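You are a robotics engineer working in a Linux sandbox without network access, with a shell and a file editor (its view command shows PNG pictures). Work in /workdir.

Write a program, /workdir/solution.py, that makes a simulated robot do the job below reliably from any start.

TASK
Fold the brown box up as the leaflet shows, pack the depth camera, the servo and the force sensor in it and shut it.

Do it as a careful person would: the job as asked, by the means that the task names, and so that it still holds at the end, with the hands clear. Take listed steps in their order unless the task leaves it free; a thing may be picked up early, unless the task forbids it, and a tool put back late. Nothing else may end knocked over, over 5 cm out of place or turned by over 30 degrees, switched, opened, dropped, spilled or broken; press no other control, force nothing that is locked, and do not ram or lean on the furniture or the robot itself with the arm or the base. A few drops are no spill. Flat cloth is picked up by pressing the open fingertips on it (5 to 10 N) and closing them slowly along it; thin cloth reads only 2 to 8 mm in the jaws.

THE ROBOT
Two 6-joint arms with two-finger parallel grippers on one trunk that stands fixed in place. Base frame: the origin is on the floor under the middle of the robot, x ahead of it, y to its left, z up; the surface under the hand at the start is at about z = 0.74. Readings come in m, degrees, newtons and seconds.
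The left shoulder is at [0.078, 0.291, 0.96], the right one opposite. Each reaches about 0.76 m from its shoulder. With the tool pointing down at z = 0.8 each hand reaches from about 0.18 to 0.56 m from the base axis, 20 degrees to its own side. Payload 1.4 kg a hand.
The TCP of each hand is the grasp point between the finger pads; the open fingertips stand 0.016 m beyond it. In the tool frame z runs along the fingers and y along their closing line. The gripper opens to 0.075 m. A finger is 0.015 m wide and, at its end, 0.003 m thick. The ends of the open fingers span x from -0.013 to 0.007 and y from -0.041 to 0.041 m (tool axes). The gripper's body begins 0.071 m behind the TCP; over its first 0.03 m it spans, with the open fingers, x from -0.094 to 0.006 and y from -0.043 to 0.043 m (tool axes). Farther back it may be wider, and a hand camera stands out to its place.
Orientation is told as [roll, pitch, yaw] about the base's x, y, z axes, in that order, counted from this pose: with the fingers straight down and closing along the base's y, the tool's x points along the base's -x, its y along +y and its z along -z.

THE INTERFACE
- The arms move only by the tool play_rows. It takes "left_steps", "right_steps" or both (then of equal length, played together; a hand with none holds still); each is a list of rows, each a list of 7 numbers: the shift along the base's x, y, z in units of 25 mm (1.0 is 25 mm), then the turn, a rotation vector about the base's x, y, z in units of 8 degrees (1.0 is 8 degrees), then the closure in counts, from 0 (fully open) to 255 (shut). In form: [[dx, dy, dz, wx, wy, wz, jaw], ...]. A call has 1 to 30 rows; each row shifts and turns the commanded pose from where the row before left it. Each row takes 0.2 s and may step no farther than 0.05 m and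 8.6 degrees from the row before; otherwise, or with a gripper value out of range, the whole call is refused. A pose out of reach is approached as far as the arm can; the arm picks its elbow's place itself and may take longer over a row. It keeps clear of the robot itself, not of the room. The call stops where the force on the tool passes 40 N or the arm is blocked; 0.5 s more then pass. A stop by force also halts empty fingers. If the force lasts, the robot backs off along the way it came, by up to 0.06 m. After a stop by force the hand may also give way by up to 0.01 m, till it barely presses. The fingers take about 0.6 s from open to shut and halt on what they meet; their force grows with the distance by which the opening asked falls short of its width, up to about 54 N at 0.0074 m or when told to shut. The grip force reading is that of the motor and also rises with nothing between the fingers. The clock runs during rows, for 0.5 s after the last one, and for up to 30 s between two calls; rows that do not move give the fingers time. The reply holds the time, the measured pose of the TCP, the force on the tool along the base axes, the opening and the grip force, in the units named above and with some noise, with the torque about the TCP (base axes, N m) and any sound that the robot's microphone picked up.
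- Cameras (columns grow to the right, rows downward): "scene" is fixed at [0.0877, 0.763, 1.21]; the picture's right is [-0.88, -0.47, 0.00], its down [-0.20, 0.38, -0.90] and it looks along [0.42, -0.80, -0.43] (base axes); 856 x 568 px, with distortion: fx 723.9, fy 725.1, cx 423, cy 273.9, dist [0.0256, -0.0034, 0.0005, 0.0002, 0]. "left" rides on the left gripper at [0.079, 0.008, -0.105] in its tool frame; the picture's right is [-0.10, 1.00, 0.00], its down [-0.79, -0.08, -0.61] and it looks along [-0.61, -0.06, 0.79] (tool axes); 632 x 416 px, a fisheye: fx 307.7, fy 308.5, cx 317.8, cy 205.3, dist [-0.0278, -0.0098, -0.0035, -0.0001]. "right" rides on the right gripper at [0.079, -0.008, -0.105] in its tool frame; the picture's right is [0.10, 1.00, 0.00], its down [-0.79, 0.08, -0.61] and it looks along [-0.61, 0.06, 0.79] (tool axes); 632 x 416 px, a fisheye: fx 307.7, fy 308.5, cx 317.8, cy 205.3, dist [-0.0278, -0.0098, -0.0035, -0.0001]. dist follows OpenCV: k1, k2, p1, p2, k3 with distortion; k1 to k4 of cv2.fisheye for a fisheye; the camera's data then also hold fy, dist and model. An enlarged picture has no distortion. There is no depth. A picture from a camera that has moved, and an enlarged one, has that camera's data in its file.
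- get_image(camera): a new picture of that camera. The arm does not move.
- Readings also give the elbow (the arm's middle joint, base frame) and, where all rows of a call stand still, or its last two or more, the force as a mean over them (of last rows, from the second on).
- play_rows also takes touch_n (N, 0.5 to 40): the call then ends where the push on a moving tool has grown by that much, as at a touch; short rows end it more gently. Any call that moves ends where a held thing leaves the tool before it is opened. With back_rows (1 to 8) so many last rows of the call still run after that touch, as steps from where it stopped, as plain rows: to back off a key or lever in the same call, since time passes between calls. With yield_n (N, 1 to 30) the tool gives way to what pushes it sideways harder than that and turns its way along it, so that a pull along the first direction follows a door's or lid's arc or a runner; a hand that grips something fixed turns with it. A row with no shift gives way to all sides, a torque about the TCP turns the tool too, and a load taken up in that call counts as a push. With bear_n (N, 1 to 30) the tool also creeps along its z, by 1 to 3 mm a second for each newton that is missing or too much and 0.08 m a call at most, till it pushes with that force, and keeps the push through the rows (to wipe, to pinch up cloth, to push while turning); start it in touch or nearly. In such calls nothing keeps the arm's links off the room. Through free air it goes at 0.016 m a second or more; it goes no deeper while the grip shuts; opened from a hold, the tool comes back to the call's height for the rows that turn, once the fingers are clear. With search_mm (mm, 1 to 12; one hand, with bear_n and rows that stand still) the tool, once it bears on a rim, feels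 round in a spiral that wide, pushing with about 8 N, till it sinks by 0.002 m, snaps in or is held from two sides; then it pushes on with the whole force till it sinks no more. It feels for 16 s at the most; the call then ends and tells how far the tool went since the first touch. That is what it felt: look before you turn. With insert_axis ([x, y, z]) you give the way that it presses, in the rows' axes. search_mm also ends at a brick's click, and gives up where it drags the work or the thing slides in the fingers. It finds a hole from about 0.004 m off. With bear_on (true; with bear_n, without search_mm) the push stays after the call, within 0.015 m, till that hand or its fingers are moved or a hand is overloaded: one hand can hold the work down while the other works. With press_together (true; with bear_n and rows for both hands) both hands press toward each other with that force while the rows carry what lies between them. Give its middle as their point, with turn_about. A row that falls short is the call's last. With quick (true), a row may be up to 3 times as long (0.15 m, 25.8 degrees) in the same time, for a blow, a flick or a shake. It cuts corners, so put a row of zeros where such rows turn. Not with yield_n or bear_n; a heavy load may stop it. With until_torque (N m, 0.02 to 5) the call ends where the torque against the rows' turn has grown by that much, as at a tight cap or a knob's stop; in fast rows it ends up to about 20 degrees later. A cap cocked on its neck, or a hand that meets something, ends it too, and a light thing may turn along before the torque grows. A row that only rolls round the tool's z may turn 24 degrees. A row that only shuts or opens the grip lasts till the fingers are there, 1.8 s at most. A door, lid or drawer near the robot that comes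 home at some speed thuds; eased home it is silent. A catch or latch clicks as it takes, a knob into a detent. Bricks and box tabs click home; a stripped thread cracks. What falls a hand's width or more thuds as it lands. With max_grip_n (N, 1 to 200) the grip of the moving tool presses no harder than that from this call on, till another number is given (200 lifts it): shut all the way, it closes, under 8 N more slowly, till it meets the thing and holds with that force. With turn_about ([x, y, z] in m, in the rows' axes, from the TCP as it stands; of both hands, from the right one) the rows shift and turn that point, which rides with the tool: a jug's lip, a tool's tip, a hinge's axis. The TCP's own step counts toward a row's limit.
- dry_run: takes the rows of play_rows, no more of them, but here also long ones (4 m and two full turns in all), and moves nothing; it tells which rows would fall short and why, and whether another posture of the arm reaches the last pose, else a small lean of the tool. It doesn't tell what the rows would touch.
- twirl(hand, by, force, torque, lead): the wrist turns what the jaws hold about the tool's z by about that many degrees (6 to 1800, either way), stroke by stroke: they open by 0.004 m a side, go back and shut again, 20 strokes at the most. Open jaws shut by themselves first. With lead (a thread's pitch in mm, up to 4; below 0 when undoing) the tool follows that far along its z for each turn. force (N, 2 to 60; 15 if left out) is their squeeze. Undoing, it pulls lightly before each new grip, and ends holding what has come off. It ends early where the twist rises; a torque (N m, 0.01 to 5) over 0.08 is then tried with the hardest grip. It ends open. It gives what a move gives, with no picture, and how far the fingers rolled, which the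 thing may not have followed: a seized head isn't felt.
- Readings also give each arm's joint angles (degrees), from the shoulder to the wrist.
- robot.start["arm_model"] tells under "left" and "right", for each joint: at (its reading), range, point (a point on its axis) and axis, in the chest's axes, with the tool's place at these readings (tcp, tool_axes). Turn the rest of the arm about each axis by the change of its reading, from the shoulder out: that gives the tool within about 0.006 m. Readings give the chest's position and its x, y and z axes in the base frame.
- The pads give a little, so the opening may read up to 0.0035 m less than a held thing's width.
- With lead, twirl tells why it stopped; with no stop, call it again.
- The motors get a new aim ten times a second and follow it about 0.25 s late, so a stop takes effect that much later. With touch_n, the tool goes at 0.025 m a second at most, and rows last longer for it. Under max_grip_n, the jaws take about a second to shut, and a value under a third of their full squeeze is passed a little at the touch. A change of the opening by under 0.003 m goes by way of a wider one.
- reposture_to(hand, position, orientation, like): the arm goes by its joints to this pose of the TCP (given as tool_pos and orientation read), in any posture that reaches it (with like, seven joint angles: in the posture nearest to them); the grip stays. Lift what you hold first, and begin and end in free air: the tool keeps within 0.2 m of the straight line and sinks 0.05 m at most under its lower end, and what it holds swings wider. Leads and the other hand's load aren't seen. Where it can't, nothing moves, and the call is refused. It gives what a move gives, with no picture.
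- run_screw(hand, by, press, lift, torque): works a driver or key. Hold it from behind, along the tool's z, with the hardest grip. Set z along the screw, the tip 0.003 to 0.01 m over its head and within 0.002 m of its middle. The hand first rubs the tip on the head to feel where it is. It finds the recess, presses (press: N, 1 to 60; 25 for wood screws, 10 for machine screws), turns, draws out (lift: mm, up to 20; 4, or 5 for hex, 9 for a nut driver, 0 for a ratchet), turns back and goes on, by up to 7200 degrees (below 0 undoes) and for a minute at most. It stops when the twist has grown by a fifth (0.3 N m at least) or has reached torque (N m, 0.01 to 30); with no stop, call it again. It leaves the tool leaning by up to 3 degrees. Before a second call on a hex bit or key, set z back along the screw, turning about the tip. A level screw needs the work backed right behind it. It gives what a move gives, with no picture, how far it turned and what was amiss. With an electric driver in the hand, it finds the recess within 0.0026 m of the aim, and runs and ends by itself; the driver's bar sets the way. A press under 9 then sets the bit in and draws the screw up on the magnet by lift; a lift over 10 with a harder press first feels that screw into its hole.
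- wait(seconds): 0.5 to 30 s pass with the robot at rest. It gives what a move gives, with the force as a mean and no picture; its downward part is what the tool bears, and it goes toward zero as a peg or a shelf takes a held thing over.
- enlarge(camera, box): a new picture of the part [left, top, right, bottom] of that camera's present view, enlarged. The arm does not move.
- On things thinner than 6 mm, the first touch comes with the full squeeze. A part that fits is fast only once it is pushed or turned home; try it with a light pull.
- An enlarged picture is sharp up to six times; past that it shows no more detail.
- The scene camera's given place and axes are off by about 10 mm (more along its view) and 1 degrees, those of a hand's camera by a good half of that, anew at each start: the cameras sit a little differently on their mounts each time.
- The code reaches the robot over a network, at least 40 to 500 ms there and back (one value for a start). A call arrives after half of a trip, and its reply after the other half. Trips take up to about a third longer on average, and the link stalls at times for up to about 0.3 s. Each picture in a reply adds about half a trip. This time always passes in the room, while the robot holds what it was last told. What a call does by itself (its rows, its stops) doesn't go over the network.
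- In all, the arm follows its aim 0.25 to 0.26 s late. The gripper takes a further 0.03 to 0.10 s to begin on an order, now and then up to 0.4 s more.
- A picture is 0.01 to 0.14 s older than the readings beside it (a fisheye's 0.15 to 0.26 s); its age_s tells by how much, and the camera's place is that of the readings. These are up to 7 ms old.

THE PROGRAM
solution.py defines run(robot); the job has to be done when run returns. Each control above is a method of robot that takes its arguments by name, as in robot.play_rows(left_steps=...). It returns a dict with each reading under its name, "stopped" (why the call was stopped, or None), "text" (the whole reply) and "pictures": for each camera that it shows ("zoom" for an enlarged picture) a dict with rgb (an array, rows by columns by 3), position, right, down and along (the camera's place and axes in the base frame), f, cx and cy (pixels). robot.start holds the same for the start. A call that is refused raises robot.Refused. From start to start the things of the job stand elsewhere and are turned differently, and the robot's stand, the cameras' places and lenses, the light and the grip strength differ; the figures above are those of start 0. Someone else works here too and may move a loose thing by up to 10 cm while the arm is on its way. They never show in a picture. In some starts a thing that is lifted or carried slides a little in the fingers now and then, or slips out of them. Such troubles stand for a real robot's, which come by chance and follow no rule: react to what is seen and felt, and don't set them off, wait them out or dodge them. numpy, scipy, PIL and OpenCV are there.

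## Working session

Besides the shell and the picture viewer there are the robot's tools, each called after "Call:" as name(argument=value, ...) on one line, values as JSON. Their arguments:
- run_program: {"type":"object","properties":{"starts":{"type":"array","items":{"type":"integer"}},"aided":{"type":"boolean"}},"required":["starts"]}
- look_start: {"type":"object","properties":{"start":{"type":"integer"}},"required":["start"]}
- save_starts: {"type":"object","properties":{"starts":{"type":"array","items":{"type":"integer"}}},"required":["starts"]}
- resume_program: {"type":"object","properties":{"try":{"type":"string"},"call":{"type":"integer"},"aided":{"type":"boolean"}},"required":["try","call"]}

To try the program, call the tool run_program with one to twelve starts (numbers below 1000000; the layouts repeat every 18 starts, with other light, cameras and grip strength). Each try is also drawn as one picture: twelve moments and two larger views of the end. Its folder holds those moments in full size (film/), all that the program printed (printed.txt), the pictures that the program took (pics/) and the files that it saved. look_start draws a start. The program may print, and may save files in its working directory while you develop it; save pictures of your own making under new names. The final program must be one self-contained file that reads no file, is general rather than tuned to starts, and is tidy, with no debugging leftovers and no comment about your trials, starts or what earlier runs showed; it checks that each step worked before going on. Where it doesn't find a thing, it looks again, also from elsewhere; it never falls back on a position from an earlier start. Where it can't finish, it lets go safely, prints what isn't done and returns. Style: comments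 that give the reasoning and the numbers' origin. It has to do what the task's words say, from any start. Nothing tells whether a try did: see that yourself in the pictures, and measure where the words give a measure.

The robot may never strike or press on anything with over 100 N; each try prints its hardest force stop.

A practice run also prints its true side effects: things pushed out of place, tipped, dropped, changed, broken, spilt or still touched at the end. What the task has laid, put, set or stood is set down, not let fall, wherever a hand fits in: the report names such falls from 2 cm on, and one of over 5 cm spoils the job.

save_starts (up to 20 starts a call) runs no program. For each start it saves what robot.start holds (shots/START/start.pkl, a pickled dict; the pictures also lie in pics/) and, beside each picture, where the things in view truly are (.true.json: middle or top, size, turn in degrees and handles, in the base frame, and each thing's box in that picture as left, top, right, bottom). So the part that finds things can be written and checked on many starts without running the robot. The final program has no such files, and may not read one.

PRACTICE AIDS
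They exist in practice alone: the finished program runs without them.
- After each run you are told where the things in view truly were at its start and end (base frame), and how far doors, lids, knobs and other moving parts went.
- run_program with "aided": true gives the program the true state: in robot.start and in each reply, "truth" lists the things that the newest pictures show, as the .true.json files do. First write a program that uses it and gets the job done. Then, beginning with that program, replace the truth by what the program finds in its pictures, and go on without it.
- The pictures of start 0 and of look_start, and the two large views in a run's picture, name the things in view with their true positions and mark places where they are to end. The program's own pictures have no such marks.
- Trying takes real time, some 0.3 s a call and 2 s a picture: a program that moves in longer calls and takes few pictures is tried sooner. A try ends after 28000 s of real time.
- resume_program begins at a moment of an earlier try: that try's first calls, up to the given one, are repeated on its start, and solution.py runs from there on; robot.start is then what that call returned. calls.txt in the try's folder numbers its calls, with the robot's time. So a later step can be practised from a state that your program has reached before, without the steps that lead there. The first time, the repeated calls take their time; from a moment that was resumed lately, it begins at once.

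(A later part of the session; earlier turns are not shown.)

Call:
run_program(starts=[0,1,2,3,8,11,12,15], aided=true)

```text
start 0: the program ran to its end; ended at 1395 s after 801 calls; force stops 4, the hardest at 47 N; side effects: none; picture: runs/058_start0/film.png
truly, at the start (base frame, m): brown box middle [0.514, 0.03, 0.741], turned -169.0 degrees; depth camera middle [0.509, -0.331, 0.75], turned 34.0 degrees; brown box inside top [0.514, 0.028, 0.743], turned -169.0 degrees; servo middle [0.5, 0.39, 0.75], turned -44.0 degrees; force sensor middle [0.416, 0.334, 0.749], turned 169.0 degrees; brown box right front ear middle [0.384, 0.1, 0.741], turned to -0.0 degrees (shut 90.0, open 0.0); brown box right side middle [0.402, 0.008, 0.741], turned to 0.0 degrees (shut 90.0, open 0.0); brown box inner wall middle [0.486, 0.17, 0.741], turned to 0.0 degrees (shut 90.0, open 0.0); brown box wall top middle [0.491, 0.145, 0.741], turned to 0.0 degrees (shut 90.0, open 0.0); brown box front wall middle [0.496, 0.12, 0.741], turned to -0.0 degrees (shut 90.0, open 0.0); brown box right back ear middle [0.42, -0.082, 0.741], turned to 0.0 degrees (shut 90.0, open 0.0); brown box right lid wing middle [0.447, -0.168, 0.741], turned to 0.0 degrees (shut 90.0, open 0.0); brown box left front ear middle [0.608, 0.144, 0.741], turned to -0.0 degrees (shut 90.0, open 0.0); brown box lid flap middle [0.564, -0.226, 0.741], turned to 0.0 degrees (shut 90.0, open 0.0); brown box back wall middle [0.532, -0.06, 0.741], turned to -0.0 degrees (shut 90.0, open 0.0); brown box left side middle [0.626, 0.052, 0.741], turned to 0.0 degrees (shut 90.0, open 0.0)
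truly, at the end (base frame, m): brown box middle [0.402, 0.068, 0.741], turned -174.0 degrees; depth camera middle [0.509, -0.331, 0.75], turned 34.0 degrees; brown box inside top [0.402, 0.066, 0.743], turned -174.0 degrees; servo middle [0.5, 0.39, 0.75], turned -44.0 degrees; force sensor middle [0.416, 0.334, 0.749], turned 169.0 degrees; brown box inner wall middle [0.391, 0.175, 0.803], turned to 1.4 degrees (shut 90.0, open 0.0); brown box wall top middle [0.392, 0.167, 0.778], turned to 22.5 degrees (shut 90.0, open 0.0); brown box front wall middle [0.393, 0.151, 0.758], turned to 48.1 degrees (shut 90.0, open 0.0); brown box right front ear middle [0.328, 0.127, 0.769], turned to 88.2 degrees (shut 90.0, open 0.0); brown box left front ear middle [0.462, 0.139, 0.769], turned to 91.2 degrees (shut 90.0, open 0.0); brown box lid flap middle [0.427, -0.191, 0.742], turned to 0.3 degrees (shut 90.0, open 0.0); brown box lid middle [0.419, -0.11, 0.742], turned to -0.1 degrees (shut 90.0, open 0.0); brown box right side middle [0.306, 0.058, 0.764], turned to 79.5 degrees (shut 90.0, open 0.0); brown box left side middle [0.497, 0.077, 0.764], turned to 80.2 degrees (shut 90.0, open 0.0); brown box right lid wing middle [0.316, -0.123, 0.742], turned to 0.4 degrees (shut 90.0, open 0.0); brown box right back ear middle [0.338, -0.006, 0.768], turned to 87.0 degrees (shut 90.0, open 0.0)
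truly, parts that move: brown box right front ear turns from 90 (shut) to 0 (open) degrees: -0 at the start, -18 to 148.4 on the way, 88.2 at the end; brown box right side turns from 90 (shut) to 0 (open) degrees: 0 at the start, 0 to 142.5 on the way, 79.5 at the end; brown box inner wall turns from 90 (shut) to 0 (open) degrees: 0 at the start, -4.9 to 14.7 on the way, 1.4 at the end; brown box wall top turns from 90 (shut) to 0 (open) degrees: 0 at the start, 0 to 45.2 on the way, 22.5 at the end; brown box front wall turns from 90 (shut) to 0 (open) degrees: -0 at the start, -0.1 to 88.9 on the way, 48.1 at the end; brown box right back ear turns from 90 (shut) to 0 (open) degrees: 0 at the start, -18 to 150.3 on the way, 87 at the end; brown box right lid wing turns from 90 (shut) to 0 (open) degrees: 0 at the start, 0 to 0.4 on the way, 0.4 at the end; brown box left front ear turns from 90 (shut) to 0 (open) degrees: -0 at the start, -3.6 to 157.4 on the way, 91.2 at the end
fold a side up: the box is not as it was expected; looking again
raise the front wall: the box is not as it was expected; looking again
roll the inner wall over: the box is not as it was expected; looking again
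roll the inner wall over: the box is not as it was expected; looking again

start 1: the program ran to its end; ended at 1087 s after 593 calls; force stops 2, the hardest at 40 N; side effects: none; picture: runs/058_start1/film.png
truly, at the start (base frame, m): brown box middle [0.336, -0.061, 0.741], turned -153.0 degrees; depth camera middle [0.356, -0.464, 0.75], turned -171.0 degrees; brown box inside top [0.337, -0.062, 0.743], turned -153.0 degrees; servo middle [0.499, 0.259, 0.75], turned -87.0 degrees; force sensor middle [0.574, 0.187, 0.749], turned 70.0 degrees; brown box right back ear middle [0.277, -0.194, 0.741], turned to 0.0 degrees (shut 90.0, open 0.0); brown box right side middle [0.235, -0.113, 0.741], turned to 0.0 degrees (shut 90.0, open 0.0); brown box back wall middle [0.378, -0.142, 0.741], turned to -0.0 degrees (shut 90.0, open 0.0); brown box right lid wing middle [0.327, -0.269, 0.741], turned to 0.0 degrees (shut 90.0, open 0.0); brown box lid middle [0.418, -0.219, 0.741], turned to -0.0 degrees (shut 90.0, open 0.0); brown box right front ear middle [0.191, -0.029, 0.741], turned to -0.0 degrees (shut 90.0, open 0.0); brown box front wall middle [0.294, 0.021, 0.741], turned to -0.0 degrees (shut 90.0, open 0.0); brown box left back ear middle [0.479, -0.089, 0.741], turned to 0.0 degrees (shut 90.0, open 0.0); brown box wall top middle [0.282, 0.044, 0.741], turned to -0.0 degrees (shut 90.0, open 0.0); brown box lid flap middle [0.456, -0.292, 0.741], turned to 0.0 degrees (shut 90.0, open 0.0); brown box left side middle [0.437, -0.008, 0.741], turned to 0.0 degrees (shut 90.0, open 0.0)
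truly, at the end (base frame, m): brown box middle [0.411, 0.08, 0.741], turned -178.0 degrees; depth camera middle [0.356, -0.464, 0.75], turned -171.0 degrees; brown box inside top [0.411, 0.079, 0.743], turned -178.0 degrees; servo middle [0.492, 0.325, 0.75], turned -88.0 degrees; force sensor middle [0.398, 0.321, 0.749], turned 71.0 degrees; brown box inner wall middle [0.408, 0.181, 0.782], turned to 73.6 degrees (shut 90.0, open 0.0); brown box wall top middle [0.408, 0.193, 0.762], turned to 31.4 degrees (shut 90.0, open 0.0); brown box left front ear middle [0.476, 0.148, 0.768], turned to 90.0 degrees (shut 90.0, open 0.0); brown box right front ear middle [0.343, 0.144, 0.768], turned to 90.4 degrees (shut 90.0, open 0.0); brown box front wall middle [0.409, 0.17, 0.751], turned to 23.6 degrees (shut 90.0, open 0.0); brown box lid middle [0.416, -0.098, 0.742], turned to -0.0 degrees (shut 90.0, open 0.0); brown box right back ear middle [0.344, 0.012, 0.767], turned to 89.5 degrees (shut 90.0, open 0.0); brown box left back ear middle [0.483, 0.016, 0.768], turned to 88.8 degrees (shut 90.0, open 0.0); brown box back wall middle [0.414, -0.011, 0.742], turned to 0.0 degrees (shut 90.0, open 0.0); brown box lid flap middle [0.418, -0.18, 0.742], turned to 0.3 degrees (shut 90.0, open 0.0); brown box left side middle [0.506, 0.083, 0.764], turned to 80.3 degrees (shut 90.0, open 0.0)
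truly, parts that move: brown box right back ear turns from 90 (shut) to 0 (open) degrees: 0 at the start, -13.9 to 151.3 on the way, 89.5 at the end; brown box right side turns from 90 (shut) to 0 (open) degrees: 0 at the start, 0 to 141.1 on the way, 81.9 at the end; brown box back wall turns from 90 (shut) to 0 (open) degrees: -0 at the start, -0.4 to 0.2 on the way, 0 at the end; brown box right lid wing turns from 90 (shut) to 0 (open) degrees: 0 at the start, 0 to 0.4 on the way, 0.3 at the end; brown box lid turns from 90 (shut) to 0 (open) degrees: -0 at the start, -0.2 to 0.2 on the way, -0 at the end; brown box right front ear turns from 90 (shut) to 0 (open) degrees: -0 at the start, -13.9 to 154.5 on the way, 90.4 at the end; brown box front wall turns from 90 (shut) to 0 (open) degrees: -0 at the start, -0.6 to 92.2 on the way, 23.6 at the end; brown box left back ear turns from 90 (shut) to 0 (open) degrees: 0 at the start, -8.3 to 152.4 on the way, 88.8 at the end
roll the inner wall over: the box is not as it was expected; looking again
roll the inner wall over: the box is not as it was expected; looking again

start 2: the program ran to its end; ended at 579 s after 334 calls; force stops 0; side effects: none; picture: runs/058_start2/film.png
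truly, at the start (base frame, m): brown box middle [0.456, 0.055, 0.741], turned -166.0 degrees; depth camera middle [0.454, -0.442, 0.75], turned 69.0 degrees; brown box inside top [0.456, 0.053, 0.743], turned -166.0 degrees; servo middle [0.433, 0.245, 0.75], turned -137.0 degrees; force sensor middle [0.553, 0.273, 0.749], turned -71.0 degrees; brown box right back ear middle [0.367, -0.061, 0.741], turned to 0.0 degrees (shut 90.0, open 0.0); brown box right lid wing middle [0.398, -0.145, 0.741], turned to 0.0 degrees (shut 90.0, open 0.0); brown box right side middle [0.345, 0.028, 0.741], turned to 0.0 degrees (shut 90.0, open 0.0); brown box back wall middle [0.478, -0.034, 0.741], turned to -0.0 degrees (shut 90.0, open 0.0); brown box lid middle [0.498, -0.118, 0.741], turned to -0.0 degrees (shut 90.0, open 0.0); brown box right front ear middle [0.323, 0.119, 0.741], turned to -0.0 degrees (shut 90.0, open 0.0); brown box lid flap middle [0.518, -0.198, 0.741], turned to 0.0 degrees (shut 90.0, open 0.0); brown box front wall middle [0.434, 0.144, 0.741], turned to -0.0 degrees (shut 90.0, open 0.0); brown box left lid wing middle [0.6, -0.096, 0.741], turned to 0.0 degrees (shut 90.0, open 0.0); brown box left back ear middle [0.588, -0.006, 0.741], turned to 0.0 degrees (shut 90.0, open 0.0); brown box wall top middle [0.428, 0.169, 0.741], turned to -0.0 degrees (shut 90.0, open 0.0)
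truly, at the end (base frame, m): brown box middle [0.331, 0.051, 0.741], turned 178.0 degrees; depth camera middle [0.454, -0.442, 0.75], turned 69.0 degrees; brown box inside top [0.331, 0.049, 0.743], turned 178.0 degrees; servo middle [0.423, 0.325, 0.75], turned -137.0 degrees; force sensor middle [0.553, 0.273, 0.749], turned -71.0 degrees; brown box front wall middle [0.334, 0.142, 0.742], turned to 0.2 degrees (shut 90.0, open 0.0); brown box wall top middle [0.335, 0.168, 0.742], turned to 0.3 degrees (shut 90.0, open 0.0); brown box left side middle [0.441, 0.047, 0.754], turned to 34.0 degrees (shut 90.0, open 0.0); brown box left front ear middle [0.444, 0.141, 0.754], turned to 0.0 degrees (shut 90.0, open 0.0); brown box inner wall middle [0.335, 0.194, 0.742], turned to -0.0 degrees (shut 90.0, open 0.0); brown box right side middle [0.235, 0.054, 0.764], turned to 78.1 degrees (shut 90.0, open 0.0); brown box right front ear middle [0.237, 0.148, 0.763], turned to -0.8 degrees (shut 90.0, open 0.0); brown box back wall middle [0.328, -0.041, 0.742], turned to 0.0 degrees (shut 90.0, open 0.0); brown box left back ear middle [0.438, -0.044, 0.754], turned to 0.0 degrees (shut 90.0, open 0.0); brown box right back ear middle [0.231, -0.037, 0.763], turned to -0.9 degrees (shut 90.0, open 0.0); brown box lid middle [0.325, -0.128, 0.742], turned to -0.0 degrees (shut 90.0, open 0.0)
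truly, parts that move: brown box right back ear turns from 90 (shut) to 0 (open) degrees: 0 at the start, -4.5 to 0.1 on the way, -0.9 at the end; brown box right lid wing turns from 90 (shut) to 0 (open) degrees: 0 at the start, 0 to 0.2 on the way, 0.2 at the end; brown box right side turns from 90 (shut) to 0 (open) degrees: 0 at the start, 0 to 136.8 on the way, 78.1 at the end; brown box back wall turns from 90 (shut) to 0 (open) degrees: -0 at the start, -0.1 to 0.3 on the way, 0 at the end; brown box lid turns from 90 (shut) to 0 (open) degrees: -0 at the start, -0.2 to 0.1 on the way, -0 at the end; brown box right front ear turns from 90 (shut) to 0 (open) degrees: -0 at the start, -4.5 to 0.1 on the way, -0.8 at the end; brown box lid flap turns from 90 (shut) to 0 (open) degrees: 0 at the start, 0 to 0.5 on the way, 0.4 at the end; brown box front wall turns from 90 (shut) to 0 (open) degrees: -0 at the start, -0.1 to 0.4 on the way, 0.2 at the end

start 3: the program ran to its end; ended at 1059 s after 650 calls; force stops 6, the hardest at 45 N; side effects: none; picture: runs/058_start3/film.png
truly, at the start (base frame, m): brown box middle [0.336, 0.061, 0.741], turned -155.0 degrees; depth camera middle [0.436, -0.336, 0.75], turned 10.0 degrees; brown box inside top [0.337, 0.059, 0.743], turned -155.0 degrees; servo middle [0.368, 0.387, 0.75], turned -136.0 degrees; force sensor middle [0.251, 0.277, 0.749], turned -132.0 degrees; brown box left front ear middle [0.4, 0.194, 0.741], turned to -0.0 degrees (shut 90.0, open 0.0); brown box inner wall middle [0.276, 0.191, 0.741], turned to 0.0 degrees (shut 90.0, open 0.0); brown box right back ear middle [0.27, -0.07, 0.741], turned to 0.0 degrees (shut 90.0, open 0.0); brown box wall top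 middle [0.287, 0.168, 0.741], turned to -0.0 degrees (shut 90.0, open 0.0); brown box right lid wing middle [0.317, -0.147, 0.741], turned to 0.0 degrees (shut 90.0, open 0.0); brown box front wall middle [0.297, 0.144, 0.741], turned to -0.0 degrees (shut 90.0, open 0.0); brown box right side middle [0.232, 0.013, 0.741], turned to 0.0 degrees (shut 90.0, open 0.0); brown box back wall middle [0.374, -0.023, 0.741], turned to -0.0 degrees (shut 90.0, open 0.0); brown box lid middle [0.41, -0.101, 0.741], turned to -0.0 degrees (shut 90.0, open 0.0); brown box left side middle [0.44, 0.109, 0.741], turned to 0.0 degrees (shut 90.0, open 0.0); brown box right front ear middle [0.193, 0.099, 0.741], turned to -0.0 degrees (shut 90.0, open 0.0)
truly, at the end (base frame, m): brown box middle [0.432, 0.077, 0.742], turned -165.0 degrees; depth camera middle [0.436, -0.336, 0.75], turned 10.0 degrees; brown box inside top [0.433, 0.076, 0.743], turned -165.0 degrees; servo middle [0.368, 0.387, 0.75], turned -136.0 degrees; force sensor middle [0.251, 0.277, 0.749], turned -132.0 degrees; brown box left front ear middle [0.482, 0.155, 0.769], turned to 96.6 degrees (shut 90.0, open 0.0); brown box right front ear middle [0.329, 0.12, 0.778], turned to 86.4 degrees (shut 90.0, open 0.0); brown box wall top middle [0.402, 0.191, 0.742], turned to 1.3 degrees (shut 90.0, open 0.0); brown box front wall middle [0.409, 0.166, 0.742], turned to -0.0 degrees (shut 90.0, open 0.0); brown box inner wall middle [0.396, 0.216, 0.742], turned to 0.3 degrees (shut 90.0, open 0.0); brown box right lid wing middle [0.378, -0.124, 0.742], turned to 0.5 degrees (shut 90.0, open 0.0); brown box lid flap middle [0.498, -0.175, 0.742], turned to 0.8 degrees (shut 90.0, open 0.0); brown box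 left side middle [0.525, 0.102, 0.764], turned to 78.2 degrees (shut 90.0, open 0.0); brown box lid middle [0.477, -0.095, 0.741], turned to -0.0 degrees (shut 90.0, open 0.0); brown box right back ear middle [0.361, -0.008, 0.775], turned to 92.6 degrees (shut 90.0, open 0.0); brown box right side middle [0.328, 0.05, 0.757], turned to 43.0 degrees (shut 90.0, open 0.0)
truly, parts that move: brown box left front ear turns from 90 (shut) to 0 (open) degrees: -0 at the start, -27.9 to 165.6 on the way, 96.6 at the end; brown box inner wall turns from 90 (shut) to 0 (open) degrees: 0 at the start, -0.1 to 0.5 on the way, 0.3 at the end; brown box right back ear turns from 90 (shut) to 0 (open) degrees: 0 at the start, -35.9 to 157.1 on the way, 92.6 at the end; brown box wall top turns from 90 (shut) to 0 (open) degrees: -0 at the start, -0.3 to 1.5 on the way, 1.3 at the end; brown box right lid wing turns from 90 (shut) to 0 (open) degrees: 0 at the start, 0 to 0.5 on the way, 0.5 at the end; brown box front wall turns from 90 (shut) to 0 (open) degrees: -0 at the start, -0.2 to 0.8 on the way, -0 at the end; brown box right side turns from 90 (shut) to 0 (open) degrees: 0 at the start, 0 to 148.5 on the way, 43 at the end; brown box back wall turns from 90 (shut) to 0 (open) degrees: -0 at the start, -2.9 to 1.1 on the way, 0 at the end
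square a side: the box is not as it was expected; looking again
square a side: the box is not as it was expected; looking again
square a side: the box is not as it was expected; looking again

start 8: the program ran to its end; ended at 1507 s after 911 calls; force stops 10, the hardest at 47 N; side effects: none; picture: runs/058_start8/film.png
truly, at the start (base frame, m): brown box middle [0.519, 0.061, 0.741], turned -154.0 degrees; depth camera middle [0.641, -0.317, 0.75], turned 135.0 degrees; brown box inside top [0.52, 0.059, 0.743], turned -154.0 degrees; servo middle [0.43, 0.274, 0.75], turned -47.0 degrees; force sensor middle [0.315, 0.235, 0.749], turned 98.0 degrees; brown box right front ear middle [0.375, 0.095, 0.741], turned to -0.0 degrees (shut 90.0, open 0.0); brown box inner wall middle [0.456, 0.189, 0.741], turned to 0.0 degrees (shut 90.0, open 0.0); brown box wall top middle [0.467, 0.166, 0.741], turned to -0.0 degrees (shut 90.0, open 0.0); brown box right side middle [0.416, 0.01, 0.741], turned to 0.0 degrees (shut 90.0, open 0.0); brown box right back ear middle [0.457, -0.071, 0.741], turned to 0.0 degrees (shut 90.0, open 0.0); brown box front wall middle [0.479, 0.143, 0.741], turned to -0.0 degrees (shut 90.0, open 0.0); brown box right lid wing middle [0.505, -0.148, 0.741], turned to 0.0 degrees (shut 90.0, open 0.0); brown box left front ear middle [0.58, 0.196, 0.741], turned to -0.0 degrees (shut 90.0, open 0.0); brown box back wall middle [0.559, -0.022, 0.741], turned to -0.0 degrees (shut 90.0, open 0.0); brown box lid middle [0.597, -0.099, 0.741], turned to -0.0 degrees (shut 90.0, open 0.0); brown box left side middle [0.622, 0.111, 0.741], turned to 0.0 degrees (shut 90.0, open 0.0)
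truly, at the end (base frame, m): brown box middle [0.436, 0.135, 0.741], turned -160.0 degrees; depth camera middle [0.641, -0.317, 0.75], turned 135.0 degrees; brown box inside top [0.436, 0.133, 0.743], turned -160.0 degrees; servo middle [0.425, 0.38, 0.75], turned -47.0 degrees; force sensor middle [0.279, 0.339, 0.749], turned 98.0 degrees; brown box inner wall middle [0.399, 0.235, 0.803], turned to 23.0 degrees (shut 90.0, open 0.0); brown box wall top middle [0.402, 0.228, 0.779], turned to 1.4 degrees (shut 90.0, open 0.0); brown box right front ear middle [0.35, 0.173, 0.769], turned to 89.7 degrees (shut 90.0, open 0.0); brown box front wall middle [0.407, 0.213, 0.759], turned to 51.0 degrees (shut 90.0, open 0.0); brown box left front ear middle [0.475, 0.219, 0.768], turned to 90.2 degrees (shut 90.0, open 0.0); brown box right side middle [0.346, 0.102, 0.764], turned to 79.3 degrees (shut 90.0, open 0.0); brown box right lid wing middle [0.401, -0.071, 0.742], turned to 0.7 degrees (shut 90.0, open 0.0); brown box left side middle [0.525, 0.167, 0.764], turned to 82.1 degrees (shut 90.0, open 0.0); brown box right back ear middle [0.394, 0.042, 0.768], turned to 73.9 degrees (shut 90.0, open 0.0); brown box left back ear middle [0.524, 0.096, 0.767], turned to 88.3 degrees (shut 90.0, open 0.0); brown box lid middle [0.497, -0.033, 0.742], turned to -0.0 degrees (shut 90.0, open 0.0)
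truly, parts that move: brown box right front ear turns from 90 (shut) to 0 (open) degrees: -0 at the start, -10.8 to 154 on the way, 89.7 at the end; brown box inner wall turns from 90 (shut) to 0 (open) degrees: 0 at the start, -0.1 to 43.2 on the way, 23 at the end; brown box wall top turns from 90 (shut) to 0 (open) degrees: -0 at the start, -4.9 to 14.8 on the way, 1.4 at the end; brown box right side turns from 90 (shut) to 0 (open) degrees: 0 at the start, 0 to 140.9 on the way, 79.3 at the end; brown box right back ear turns from 90 (shut) to 0 (open) degrees: 0 at the start, -10.9 to 158.3 on the way, 73.9 at the end; brown box front wall turns from 90 (shut) to 0 (open) degrees: -0 at the start, -0.2 to 90.6 on the way, 51 at the end; brown box right lid wing turns from 90 (shut) to 0 (open) degrees: 0 at the start, 0 to 0.8 on the way, 0.7 at the end; brown box left front ear turns from 90 (shut) to 0 (open) degrees: -0 at the start, -12 to 155 on the way, 90.2 at the end
fold an ear in: no posture reaches the work; looking again
roll the inner wall over: the box is not as it was expected; looking again
roll the inner wall over: the box is not as it was expected; looking again
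roll the inner wall over: the box is not as it was expected; looking again

start 11: the program ran to its end; ended at 863 s after 492 calls; force stops 0; side effects: none; picture: runs/058_start11/film.png
truly, at the start (base frame, m): brown box middle [0.453, -0.004, 0.741], turned -24.0 degrees; depth camera middle [0.295, -0.354, 0.75], turned -50.0 degrees; brown box inside top [0.453, -0.002, 0.743], turned -24.0 degrees; servo middle [0.266, 0.202, 0.75], turned 32.0 degrees; force sensor middle [0.45, 0.329, 0.749], turned -95.0 degrees; brown box left back ear middle [0.385, 0.126, 0.741], turned to 0.0 degrees (shut 90.0, open 0.0); brown box left side middle [0.348, 0.042, 0.741], turned to 0.0 degrees (shut 90.0, open 0.0); brown box left front ear middle [0.31, -0.044, 0.741], turned to -0.0 degrees (shut 90.0, open 0.0); brown box inner wall middle [0.395, -0.135, 0.741], turned to 0.0 degrees (shut 90.0, open 0.0); brown box left lid wing middle [0.43, 0.204, 0.741], turned to 0.0 degrees (shut 90.0, open 0.0); brown box wall top middle [0.406, -0.111, 0.741], turned to -0.0 degrees (shut 90.0, open 0.0); brown box front wall middle [0.416, -0.088, 0.741], turned to -0.0 degrees (shut 90.0, open 0.0); brown box back wall middle [0.489, 0.081, 0.741], turned to -0.0 degrees (shut 90.0, open 0.0); brown box lid middle [0.524, 0.16, 0.741], turned to -0.0 degrees (shut 90.0, open 0.0); brown box right front ear middle [0.52, -0.136, 0.741], turned to -0.0 degrees (shut 90.0, open 0.0); brown box lid flap middle [0.557, 0.235, 0.741], turned to 0.0 degrees (shut 90.0, open 0.0)
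truly, at the end (base frame, m): brown box middle [0.418, -0.09, 0.742], turned -6.0 degrees; depth camera middle [0.295, -0.354, 0.75], turned -50.0 degrees; brown box inside top [0.418, -0.089, 0.743], turned -6.0 degrees; servo middle [0.284, 0.261, 0.75], turned 32.0 degrees; force sensor middle [0.45, 0.329, 0.749], turned -95.0 degrees; brown box inner wall middle [0.41, -0.169, 0.795], turned to 72.6 degrees (shut 90.0, open 0.0); brown box wall top middle [0.408, -0.187, 0.78], turned to 24.4 degrees (shut 90.0, open 0.0); brown box front wall middle [0.409, -0.173, 0.759], turned to 52.2 degrees (shut 90.0, open 0.0); brown box left front ear middle [0.344, -0.15, 0.769], turned to 88.2 degrees (shut 90.0, open 0.0); brown box right front ear middle [0.475, -0.163, 0.766], turned to 88.9 degrees (shut 90.0, open 0.0); brown box right side middle [0.51, -0.1, 0.764], turned to 86.9 degrees (shut 90.0, open 0.0); brown box left side middle [0.323, -0.081, 0.764], turned to 79.3 degrees (shut 90.0, open 0.0); brown box left back ear middle [0.354, -0.016, 0.768], turned to 86.4 degrees (shut 90.0, open 0.0); brown box right back ear middle [0.491, -0.031, 0.765], turned to 89.4 degrees (shut 90.0, open 0.0); brown box back wall middle [0.427, 0.001, 0.742], turned to 0.1 degrees (shut 90.0, open 0.0); brown box lid middle [0.436, 0.087, 0.742], turned to -0.2 degrees (shut 90.0, open 0.0)
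truly, parts that move: brown box left back ear turns from 90 (shut) to 0 (open) degrees: 0 at the start, -0.8 to 149.9 on the way, 86.4 at the end; brown box left side turns from 90 (shut) to 0 (open) degrees: 0 at the start, 0 to 134.6 on the way, 79.3 at the end; brown box left front ear turns from 90 (shut) to 0 (open) degrees: -0 at the start, -0.8 to 155.6 on the way, 88.2 at the end; brown box inner wall turns from 90 (shut) to 0 (open) degrees: 0 at the start, -0.1 to 126 on the way, 72.6 at the end; brown box left lid wing turns from 90 (shut) to 0 (open) degrees: 0 at the start, 0 to 0.3 on the way, 0.2 at the end; brown box wall top turns from 90 (shut) to 0 (open) degrees: -0 at the start, -0 to 58.5 on the way, 24.4 at the end; brown box front wall turns from 90 (shut) to 0 (open) degrees: -0 at the start, -0.1 to 90.9 on the way, 52.2 at the end; brown box back wall turns from 90 (shut) to 0 (open) degrees: -0 at the start, -0.9 to 10.1 on the way, 0.1 at the end
roll the inner wall over: the box is not as it was expected; looking again

start 12: the program ran to its end; ended at 1294 s after 630 calls; force stops 4, the hardest at 42 N; side effects: none; picture: runs/058_start12/film.png
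truly, at the start (base frame, m): brown box middle [0.445, -0.088, 0.741], turned 174.0 degrees; depth camera middle [0.4, -0.495, 0.75], turned -95.0 degrees; brown box inside top [0.445, -0.09, 0.743], turned 174.0 degrees; servo middle [0.335, 0.106, 0.75], turned 89.0 degrees; force sensor middle [0.442, 0.105, 0.749], turned -168.0 degrees; brown box right front ear middle [0.341, 0.017, 0.741], turned to -0.0 degrees (shut 90.0, open 0.0); brown box inner wall middle [0.46, 0.054, 0.741], turned to 0.0 degrees (shut 90.0, open 0.0); brown box wall top middle [0.457, 0.029, 0.741], turned to -0.0 degrees (shut 90.0, open 0.0); brown box front wall middle [0.455, 0.003, 0.741], turned to -0.0 degrees (shut 90.0, open 0.0); brown box right side middle [0.331, -0.076, 0.741], turned to 0.0 degrees (shut 90.0, open 0.0); brown box right back ear middle [0.322, -0.167, 0.741], turned to 0.0 degrees (shut 90.0, open 0.0); brown box right lid wing middle [0.323, -0.257, 0.741], turned to 0.0 degrees (shut 90.0, open 0.0); brown box back wall middle [0.436, -0.179, 0.741], turned to -0.0 degrees (shut 90.0, open 0.0); brown box left front ear middle [0.568, -0.006, 0.741], turned to -0.0 degrees (shut 90.0, open 0.0); brown box lid middle [0.427, -0.265, 0.741], turned to -0.0 degrees (shut 90.0, open 0.0); brown box left side middle [0.559, -0.1, 0.741], turned to 0.0 degrees (shut 90.0, open 0.0)
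truly, at the end (base frame, m): brown box middle [0.355, 0.035, 0.741], turned 173.0 degrees; brown box inside top [0.355, 0.033, 0.743], turned 173.0 degrees; servo middle [0.349, 0.316, 0.75], turned 87.0 degrees; force sensor middle [0.45, 0.314, 0.749], turned -168.0 degrees; brown box lid middle [0.334, -0.142, 0.742], turned to -0.2 degrees (shut 90.0, open 0.0); brown box inner wall middle [0.367, 0.137, 0.781], turned to 73.2 degrees (shut 90.0, open 0.0); brown box left front ear middle [0.429, 0.092, 0.769], turned to 90.7 degrees (shut 90.0, open 0.0); brown box front wall middle [0.365, 0.124, 0.75], turned to 20.7 degrees (shut 90.0, open 0.0); brown box right front ear middle [0.296, 0.108, 0.769], turned to 90.3 degrees (shut 90.0, open 0.0); brown box lid flap middle [0.324, -0.224, 0.742], turned to 0.2 degrees (shut 90.0, open 0.0); brown box wall top middle [0.368, 0.147, 0.76], turned to 31.5 degrees (shut 90.0, open 0.0); brown box left side middle [0.45, 0.024, 0.764], turned to 80.1 degrees (shut 90.0, open 0.0); brown box back wall middle [0.344, -0.056, 0.742], turned to 0.1 degrees (shut 90.0, open 0.0); brown box right side middle [0.26, 0.046, 0.764], turned to 80.2 degrees (shut 90.0, open 0.0); brown box right lid wing middle [0.231, -0.133, 0.742], turned to 0.3 degrees (shut 90.0, open 0.0); brown box left back ear middle [0.417, -0.04, 0.768], turned to 87.8 degrees (shut 90.0, open 0.0)
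truly, parts that move: brown box right front ear turns from 90 (shut) to 0 (open) degrees: -0 at the start, -7.4 to 153.9 on the way, 90.3 at the end; brown box inner wall turns from 90 (shut) to 0 (open) degrees: 0 at the start, -0.2 to 127.8 on the way, 73.2 at the end; brown box wall top turns from 90 (shut) to 0 (open) degrees: -0 at the start, -0.4 to 58.7 on the way, 31.5 at the end; brown box front wall turns from 90 (shut) to 0 (open) degrees: -0 at the start, -0.2 to 90.7 on the way, 20.7 at the end; brown box right side turns from 90 (shut) to 0 (open) degrees: 0 at the start, 0 to 138 on the way, 80.2 at the end; brown box right back ear turns from 90 (shut) to 0 (open) degrees: 0 at the start, -7.3 to 146.4 on the way, 86.6 at the end; brown box right lid wing turns from 90 (shut) to 0 (open) degrees: 0 at the start, 0 to 0.4 on the way, 0.3 at the end; brown box back wall turns from 90 (shut) to 0 (open) degrees: -0 at the start, -0.2 to 0.2 on the way, 0.1 at the end
fold a side up: the box is not as it was expected; looking again
roll the inner wall over: the box is not as it was expected; looking again

start 15: the program ran to its end; ended at 1082 s after 575 calls; force stops 1, the hardest at 43 N; side effects: kit lid is still touched; picture: runs/058_start15/film.png
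truly, at the start (base frame, m): brown box middle [0.471, 0.121, 0.741], turned 149.0 degrees; depth camera middle [0.448, -0.325, 0.75], turned 0.0 degrees; brown box inside top [0.471, 0.12, 0.743], turned 149.0 degrees; servo middle [0.664, 0.267, 0.75], turned -82.0 degrees; force sensor middle [0.397, 0.31, 0.749], turned -55.0 degrees; brown box right side middle [0.374, 0.18, 0.741], turned to 0.0 degrees (shut 90.0, open 0.0); brown box right front ear middle [0.422, 0.261, 0.741], turned to -0.0 degrees (shut 90.0, open 0.0); brown box right back ear middle [0.327, 0.102, 0.741], turned to 0.0 degrees (shut 90.0, open 0.0); brown box right lid wing middle [0.289, 0.02, 0.741], turned to 0.0 degrees (shut 90.0, open 0.0); brown box lid flap middle [0.337, -0.102, 0.741], turned to 0.0 degrees (shut 90.0, open 0.0); brown box lid middle [0.379, -0.032, 0.741], turned to -0.0 degrees (shut 90.0, open 0.0); brown box front wall middle [0.519, 0.2, 0.741], turned to -0.0 degrees (shut 90.0, open 0.0); brown box back wall middle [0.424, 0.043, 0.741], turned to -0.0 degrees (shut 90.0, open 0.0); brown box wall top middle [0.532, 0.222, 0.741], turned to -0.0 degrees (shut 90.0, open 0.0); brown box inner wall middle [0.545, 0.244, 0.741], turned to 0.0 degrees (shut 90.0, open 0.0); brown box left lid wing middle [0.467, -0.087, 0.741], turned to 0.0 degrees (shut 90.0, open 0.0)
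truly, at the end (base frame, m): brown box middle [0.382, 0.054, 0.742], turned 179.0 degrees; depth camera middle [0.448, -0.325, 0.75], turned 0.0 degrees; brown box inside top [0.382, 0.053, 0.743], turned 179.0 degrees; servo middle [0.664, 0.267, 0.75], turned -82.0 degrees; force sensor middle [0.399, 0.343, 0.749], turned -55.0 degrees; brown box lid middle [0.38, -0.124, 0.741], turned to 0.0 degrees (shut 90.0, open 0.0); brown box right front ear middle [0.316, 0.122, 0.769], turned to 87.3 degrees (shut 90.0, open 0.0); brown box right side middle [0.287, 0.056, 0.764], turned to 79.5 degrees (shut 90.0, open 0.0); brown box lid flap middle [0.379, -0.206, 0.741], turned to 0.2 degrees (shut 90.0, open 0.0); brown box back wall middle [0.381, -0.037, 0.741], turned to -0.1 degrees (shut 90.0, open 0.0); brown box right lid wing middle [0.276, -0.125, 0.742], turned to 0.3 degrees (shut 90.0, open 0.0); brown box left lid wing middle [0.484, -0.128, 0.742], turned to 0.3 degrees (shut 90.0, open 0.0); brown box right back ear middle [0.311, -0.012, 0.768], turned to 85.9 degrees (shut 90.0, open 0.0); brown box front wall middle [0.384, 0.146, 0.741], turned to -0.0 degrees (shut 90.0, open 0.0); brown box left back ear middle [0.454, -0.012, 0.77], turned to 89.8 degrees (shut 90.0, open 0.0); brown box wall top middle [0.384, 0.172, 0.742], turned to 0.1 degrees (shut 90.0, open 0.0)
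truly, parts that move: brown box right side turns from 90 (shut) to 0 (open) degrees: 0 at the start, 0 to 139.5 on the way, 79.5 at the end; brown box right front ear turns from 90 (shut) to 0 (open) degrees: -0 at the start, -6.6 to 149.3 on the way, 87.3 at the end; brown box right back ear turns from 90 (shut) to 0 (open) degrees: 0 at the start, -6.6 to 147.3 on the way, 85.9 at the end; brown box right lid wing turns from 90 (shut) to 0 (open) degrees: 0 at the start, 0 to 0.3 on the way, 0.3 at the end; brown box lid flap turns from 90 (shut) to 0 (open) degrees: 0 at the start, 0 to 0.3 on the way, 0.2 at the end; brown box lid turns from 90 (shut) to 0 (open) degrees: -0 at the start, -0.2 to 0.2 on the way, 0 at the end; brown box front wall turns from 90 (shut) to 0 (open) degrees: -0 at the start, -0.2 to 0.5 on the way, -0 at the end; brown box back wall turns from 90 (shut) to 0 (open) degrees: -0 at the start, -0.5 to 0.4 on the way, -0.1 at the end
```

```bash
cd /workdir && ./sm 058
```

```text
== 058_start0 | 0 survey | 44 drag | 85 drag | 117 drag | 147 bitesi1 s+=15/16 | 193 bitesi1 s+=40/40 | 234 bitesi1 s+=74/84! | 278 bitesi1 s+=77/84! 
  282 TROUBLE bite Trouble('the box is not as it was expected') [alone begin look]
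 | 282 recover s+=85/84 | 308 bitesi-1 | 361 bitesi-1 | 402 bitesi-1 s-=10/10 | 444 bitesi-1 | 487 bitesi-1 s-=21/22 <511 limit at 47 N> | 524 bitesi-1 be+=-7/-4 s-=11/10 <552 limit at 43 N> <553 limit at 44 N> | 572 bitesi-1 s+=87/83! s-=28/27 | 618 bitesi-1 s+=88/83! be+=-7/-4! s-=80/80 | 666 push_earbaea1 s+=79/79 be+=87/88 | 708 push_earbaea-1 s-=72/72 be-=90/90 | 757 push_earfrea1 fe+=84/85 | 807 push_earfrea1 fe+=88/88 | 831 push_earfrea-1 fe-=92/92 | 857 square_sidesi1 s+=84/84 | 891 square_sidesi-1 s-=81/81 | 906 biteto | 962 biteto fe+=88/72! | 1008 biteto fe+=88/72! <1027 limit at 41 N> | 1048 biteto to=13/22! in=8/-1! fe+=88/72! | 1096 raise_front fr=44/41 in=-4/1! s+=85/80! 
  1143 TROUBLE raise_front Trouble('the box is not as it was expected') [look]
 | 1143 recover to=24/24 s+=82/80? fe+=99/86! fe-=96/91! | 1173 drag fe+=99/86! fe-=95/91! | 1216 roll_over fr=35/49! to=50/23! in=-5/2! s+=89/80! s-=87/80! | 1290 roll_over fr=36/49! to=47/23! in=-6/2! s+=89/80! s-=86/80! 
  1294 TROUBLE roll_over Trouble('the box is not as it was expected') [begin look]
 | 1294 recover fr=42/49! to=45/23! in=-7/1! s+=81/80 fe+=89/88 s-=83/80 | 1326 roll_over fr=42/48! to=45/22! in=-7/1! 
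  1363 TROUBLE roll_over Trouble('the box is not as it was expected') [begin look]
 | 1363 recover fr=42/48! to=43/22! in=-10/1! 
  1394 EXC roll the inner wall over Trouble('it did not work') [run:2071 inner_wall:1956 step:1912]

== 058_start1 | 0 survey | 48 set_asidese | 89 set_asidefose | 123 drag <139 out of reach> <139 out of reach> <140 out of reach> <141 out of reach> <142 out of reach> <143 out of reach> <144 out of reach> <156 limit at 40 N> <161 limit at 40 N> | 168 drag | 201 bitesi1 s+=10/10 | 251 bitesi1 s+=31/31 | 298 bitesi1 s+=83/84 | 348 bitesi-1 | 404 bitesi-1 s-=26/25 | 456 bitesi-1 s-=82/82 | 499 push_earbaea1 s+=79/78 be+=83/84 | 544 push_earbaea1 be+=88/90 | 568 push_earbaea-1 s-=71/71 be-=88/89 | 617 push_earfrea1 fe+=90/90 | 666 push_earfrea-1 fe-=90/90 | 719 square_sidesi-1 s-=82/82 | 755 biteto to=12/1! in=2/16! | 812 raise_front fr=46/46 to=16/1! in=1/18! | 864 roll_over fr=50/53! to=51/32! in=53/71! s+=88/84! s-=85/82! | 935 roll_over fr=35/23! to=50/32! in=9/74! s+=89/82! s-=85/80! 
  982 TROUBLE roll_over Trouble('the box is not as it was expected') [look]
 | 982 recover fr=34/23! to=50/31! in=51/74! s+=83/82? s-=82/80 fe-=84/90! | 1018 roll_over fr=32/24! to=49/31! in=50/74! fe-=84/90! 
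  1052 TROUBLE roll_over Trouble('the box is not as it was expected') [begin look]
 | 1052 recover fr=21/24 to=47/31! in=60/74! be+=91/90 fe-=89/90 
  1086 EXC roll the inner wall over Trouble('it did not work') [run:2071 inner_wall:1956 step:1912]

== 058_start11 | 0 survey | 42 set_asidese | 76 drag | 104 drag | 133 bitesi1 s+=22/22 | 181 bitesi1 s+=71/71 | 225 bitesi1 s+=86/86 fe+=-11/-10 be+=-11/-10 | 268 bitesi-1 s-=8/9 | 310 bitesi-1 | 353 bitesi-1 s-=26/26 | 394 bitesi-1 s-=78/79 | 436 push_earbaea1 s+=75/75 be+=90/91 | 476 push_earbaea-1 s-=74/74 be-=86/87 | 518 push_earfrea1 fe+=90/91 | 559 push_earfrea-1 fe-=90/91 | 584 square_sidesi1 s+=87/87 | 601 square_sidesi-1 s-=79/79 | 631 biteto to=14/1! in=-3/12! | 687 biteto to=14/1! in=5/22! | 732 raise_front fr=46/47 to=19/1! in=7/24! | 779 roll_over fr=72/80! to=50/21! in=29/108! ba=0/10! li=0/8! <833 held thing> <834 held thing> 
  849 TROUBLE roll_over Trouble('the box is not as it was expected') [look]
 | 849 recover <863 out of reach> 
  863 TROUBLE recover Trouble('the left arm was held up on its way') [look_round park travel]
 
  863 EXC roll the inner wall over Trouble('the left arm was held up on its way') [recover:1924 look_round:1135 park:1241 travel:1225]

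== 058_start12 | 0 survey | 53 set_asidese <95 stopped in row 2 (left hand): the force on the tool changed by as much as was as> | 100 set_asidefose | 137 drag | 177 drag | 211 bitesi1 s+=7/8 | 263 bitesi1 s+=29/30 | 311 bitesi1 s+=81/81 | 362 bitesi-1 | 414 bitesi-1 s-=24/22 | 464 bitesi-1 s-=11/26! | 518 bitesi-1 s-=12/26! 
  523 TROUBLE bite Trouble('the box is not as it was expected') [alone begin look]
 | 523 recover s-=23/26 | 554 bitesi-1 s-=81/82 | 615 push_earbaea1 s+=76/76 be+=84/85 | 665 push_earbaea1 | 691 push_earbaea-1 s-=76/77 be-=87/88 | 722 push_earfrea1 fe+=90/90 | 778 push_earfrea-1 s-=71/71 fe-=90/91 | 827 square_sidesi1 s+=82/82 | 849 square_sidesi-1 s-=83/82 | 890 biteto to=12/1! in=-0/16! | 952 biteto to=12/-0! in=-0/16! <976 limit at 42 N> <977 limit at 42 N> <981 limit at 42 N> | 997 biteto to=11/1! in=14/27! <1021 limit at 40 N> | 1043 raise_front fr=40/44! to=28/1! in=9/28! | 1098 roll_over fr=48/52! to=49/32! in=58/71! s+=88/82! s-=87/82! | 1175 roll_over fr=35/21! to=50/32! in=7/73! s+=89/80! s-=86/80! 
  1230 TROUBLE roll_over Trouble('the box is not as it was expected') [look]
 | 1230 recover fr=34/21! to=47/32! in=74/73 s+=83/80? s-=82/80 | 1267 drag <1293 out of reach> 
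  1293 TROUBLE drag Trouble('the left arm was held up on its way') [travel]
 
  1293 TROUBLE recover Trouble('the left arm was held up on its way') [drag travel]
 
  1293 EXC roll the inner wall over Trouble('the left arm was held up on its way') [step:1910 recover:1926 drag:1334 travel:1225]

== 058_start15 | 0 survey | 50 set_asidefose | 95 drag | 133 drag | 171 drag | 211 drag | 250 drag | 289 bitesi1 s+=8/10 | 343 bitesi1 s+=18/17 | 393 bitesi1 s+=34/34 | 439 bitesi1 s+=78/79 | 489 bitesi-1 | 540 bitesi-1 s-=10/11 | 596 bitesi-1 s-=14/15 | 644 bitesi-1 s-=19/19 <674 blocked> | 690 bitesi-1 s-=61/62 <726 limit at 43 N> | 743 bitesi-1 s-=84/85 fe-=-5/-6 be-=-5/-6 | 795 push_earbaea1 s+=74/74 be+=85/86 | 845 push_earbaea-1 s-=76/76 be-=89/90 | 893 push_earfrea1 s+=70/71 fe+=88/87 | 954 push_earfrea-1 fe-=91/92 | 1012 square_sidesi1 s+=79/80 | 1049 square_sidesi1 | 1065 square_sidesi1 
  1081 EXC square a side Trouble('it did not work') [run:2071 ears:1949 step:1912]

== 058_start2 | 0 survey | 43 set_asidese | 81 drag | 112 drag | 140 bitesi1 s+=24/24 | 185 bitesi1 s+=78/80 | 226 bitesi-1 s-=9/9 | 276 bitesi-1 | 315 bitesi-1 | 358 bitesi-1 | 403 bitesi-1 | 446 bitesi-1 | 489 bitesi-1 s-=19/22 | 535 bitesi-1 s+=82/78! s-=35/34 
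  578 EXC fold a side up Trouble('it did not work') [run:2071 sides:1942 step:1912]

== 058_start3 | 0 survey | 44 drag | 79 drag | 113 bitesi1 | 160 bitesi1 s+=25/24 | 209 bitesi1 s+=37/36 | 251 bitesi1 s+=65/66 <271 limit at 40 N> <272 limit at 41 N> <274 limit at 40 N> <275 limit at 43 N> | 293 bitesi1 s+=87/88 fe+=-17/-16 be+=-16/-16 | 339 bitesi-1 <370 limit at 40 N> | 385 bitesi-1 s-=24/24 | 433 bitesi-1 s-=62/62 | 484 bitesi-1 s-=85/86 fe-=-13/-13 be-=-12/-13 | 532 push_earbaea1 s+=82/82 be+=83/85 | 574 push_earbaea1 be+=92/93 | 599 push_earbaea-1 | 630 push_earbaea-1 s-=74/74 be-=90/90 | 659 push_earfrea1 s+=49/76? fe+=50/52 | 711 push_earfrea1 s+=44/43 fe+=86/87 | 737 push_earfrea-1 s-=77/78 fe-=97/97 | 789 square_sidesi1 s+=67/43! 
  824 TROUBLE square_side Trouble('the box is not as it was expected') [look]
 | 824 recover s+=58/43! be+=100/93! | 856 drag s+=57/43! be+=101/93! <887 limit at 45 N> | 899 square_sidesi1 s+=67/43! be+=101/93! 
  928 TROUBLE square_side Trouble('the box is not as it was expected') [look]
 | 928 recover s+=59/43! be+=99/93! | 959 drag s+=58/43! be+=101/93! | 997 square_sidesi1 s+=67/43! be+=101/93! 
  1026 TROUBLE square_side Trouble('the box is not as it was expected') [look]
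 | 1026 recover s+=58/43! fe+=68/86! be+=99/93! 
  1058 EXC square a side Trouble('it did not work') [run:2071 ears:1949 step:1912]

== 058_start8 | 0 survey | 40 set_asidese | 78 set_asidefose | 99 drag | 132 drag | 160 bitesi1 s+=13/13 | 205 bitesi1 <224 limit at 40 N> | 243 bitesi1 s+=22/22 <270 limit at 40 N> | 283 bitesi1 s+=25/25 <302 limit at 40 N> | 324 bitesi1 s+=30/31 <339 limit at 40 N> <343 limit at 40 N> <345 limit at 40 N> | 364 bitesi1 s+=80/80 | 410 bitesi-1 s-=15/15 | 461 bitesi-1 s-=25/24 <489 blocked> <491 limit at 42 N> | 506 bitesi-1 s-=18/18 <534 limit at 42 N> <537 limit at 41 N> | 552 bitesi-1 s-=33/32 | 596 bitesi-1 s-=84/82 | 643 push_earbaea1 s+=67/68 be+=91/92 | 684 push_earbaea-1 
  684 TROUBLE push_ear OutOfReach('no posture reaches the work') [choose]
 | 684 recover | 717 drag <738 limit at 47 N> | 754 push_earbaea-1 be-=35/34 | 800 push_earbaea-1 s-=69/68 be-=88/89 | 851 push_earfrea1 s+=73/72 fe+=89/90 | 897 push_earfrea-1 s-=72/72 fe-=90/90 | 920 square_sidesi1 s+=81/81 | 955 square_sidesi-1 s-=83/83 | 965 biteto to=13/1! in=-10/5! | 1019 biteto to=13/1! in=-4/12! | 1062 biteto to=12/1! in=6/20! | 1106 raise_front fr=46/46 to=21/1! in=-1/22! | 1156 roll_over fr=33/48! to=45/1! in=1/16! s+=90/80! s-=89/82! 
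  1225 TROUBLE roll_over Trouble('the box is not as it was expected') [look]
 | 1225 recover fr=35/48! to=50/1! in=-5/16! s+=81/80 be+=73/74 s-=83/82 | 1258 drag fr=34/47! to=50/1! in=-5/16! | 1303 roll_over fr=33/51! to=46/1! in=2/16! s+=88/79! s-=89/82! 
  1365 TROUBLE roll_over Trouble('the box is not as it was expected') [look]
 | 1365 recover fr=38/51! to=45/1! in=-7/16! s+=81/79 s-=83/82 | 1398 roll_over fr=33/51! to=46/1! in=4/23! s+=85/79! s-=88/82! 
  1473 TROUBLE roll_over Trouble('the box is not as it was expected') [look]
 | 1473 recover fr=42/51! to=53/1! in=104/23! s+=81/79 s-=83/82 
  1507 EXC roll the inner wall over Trouble('it did not work') [run:2071 inner_wall:1956 step:1912]
```

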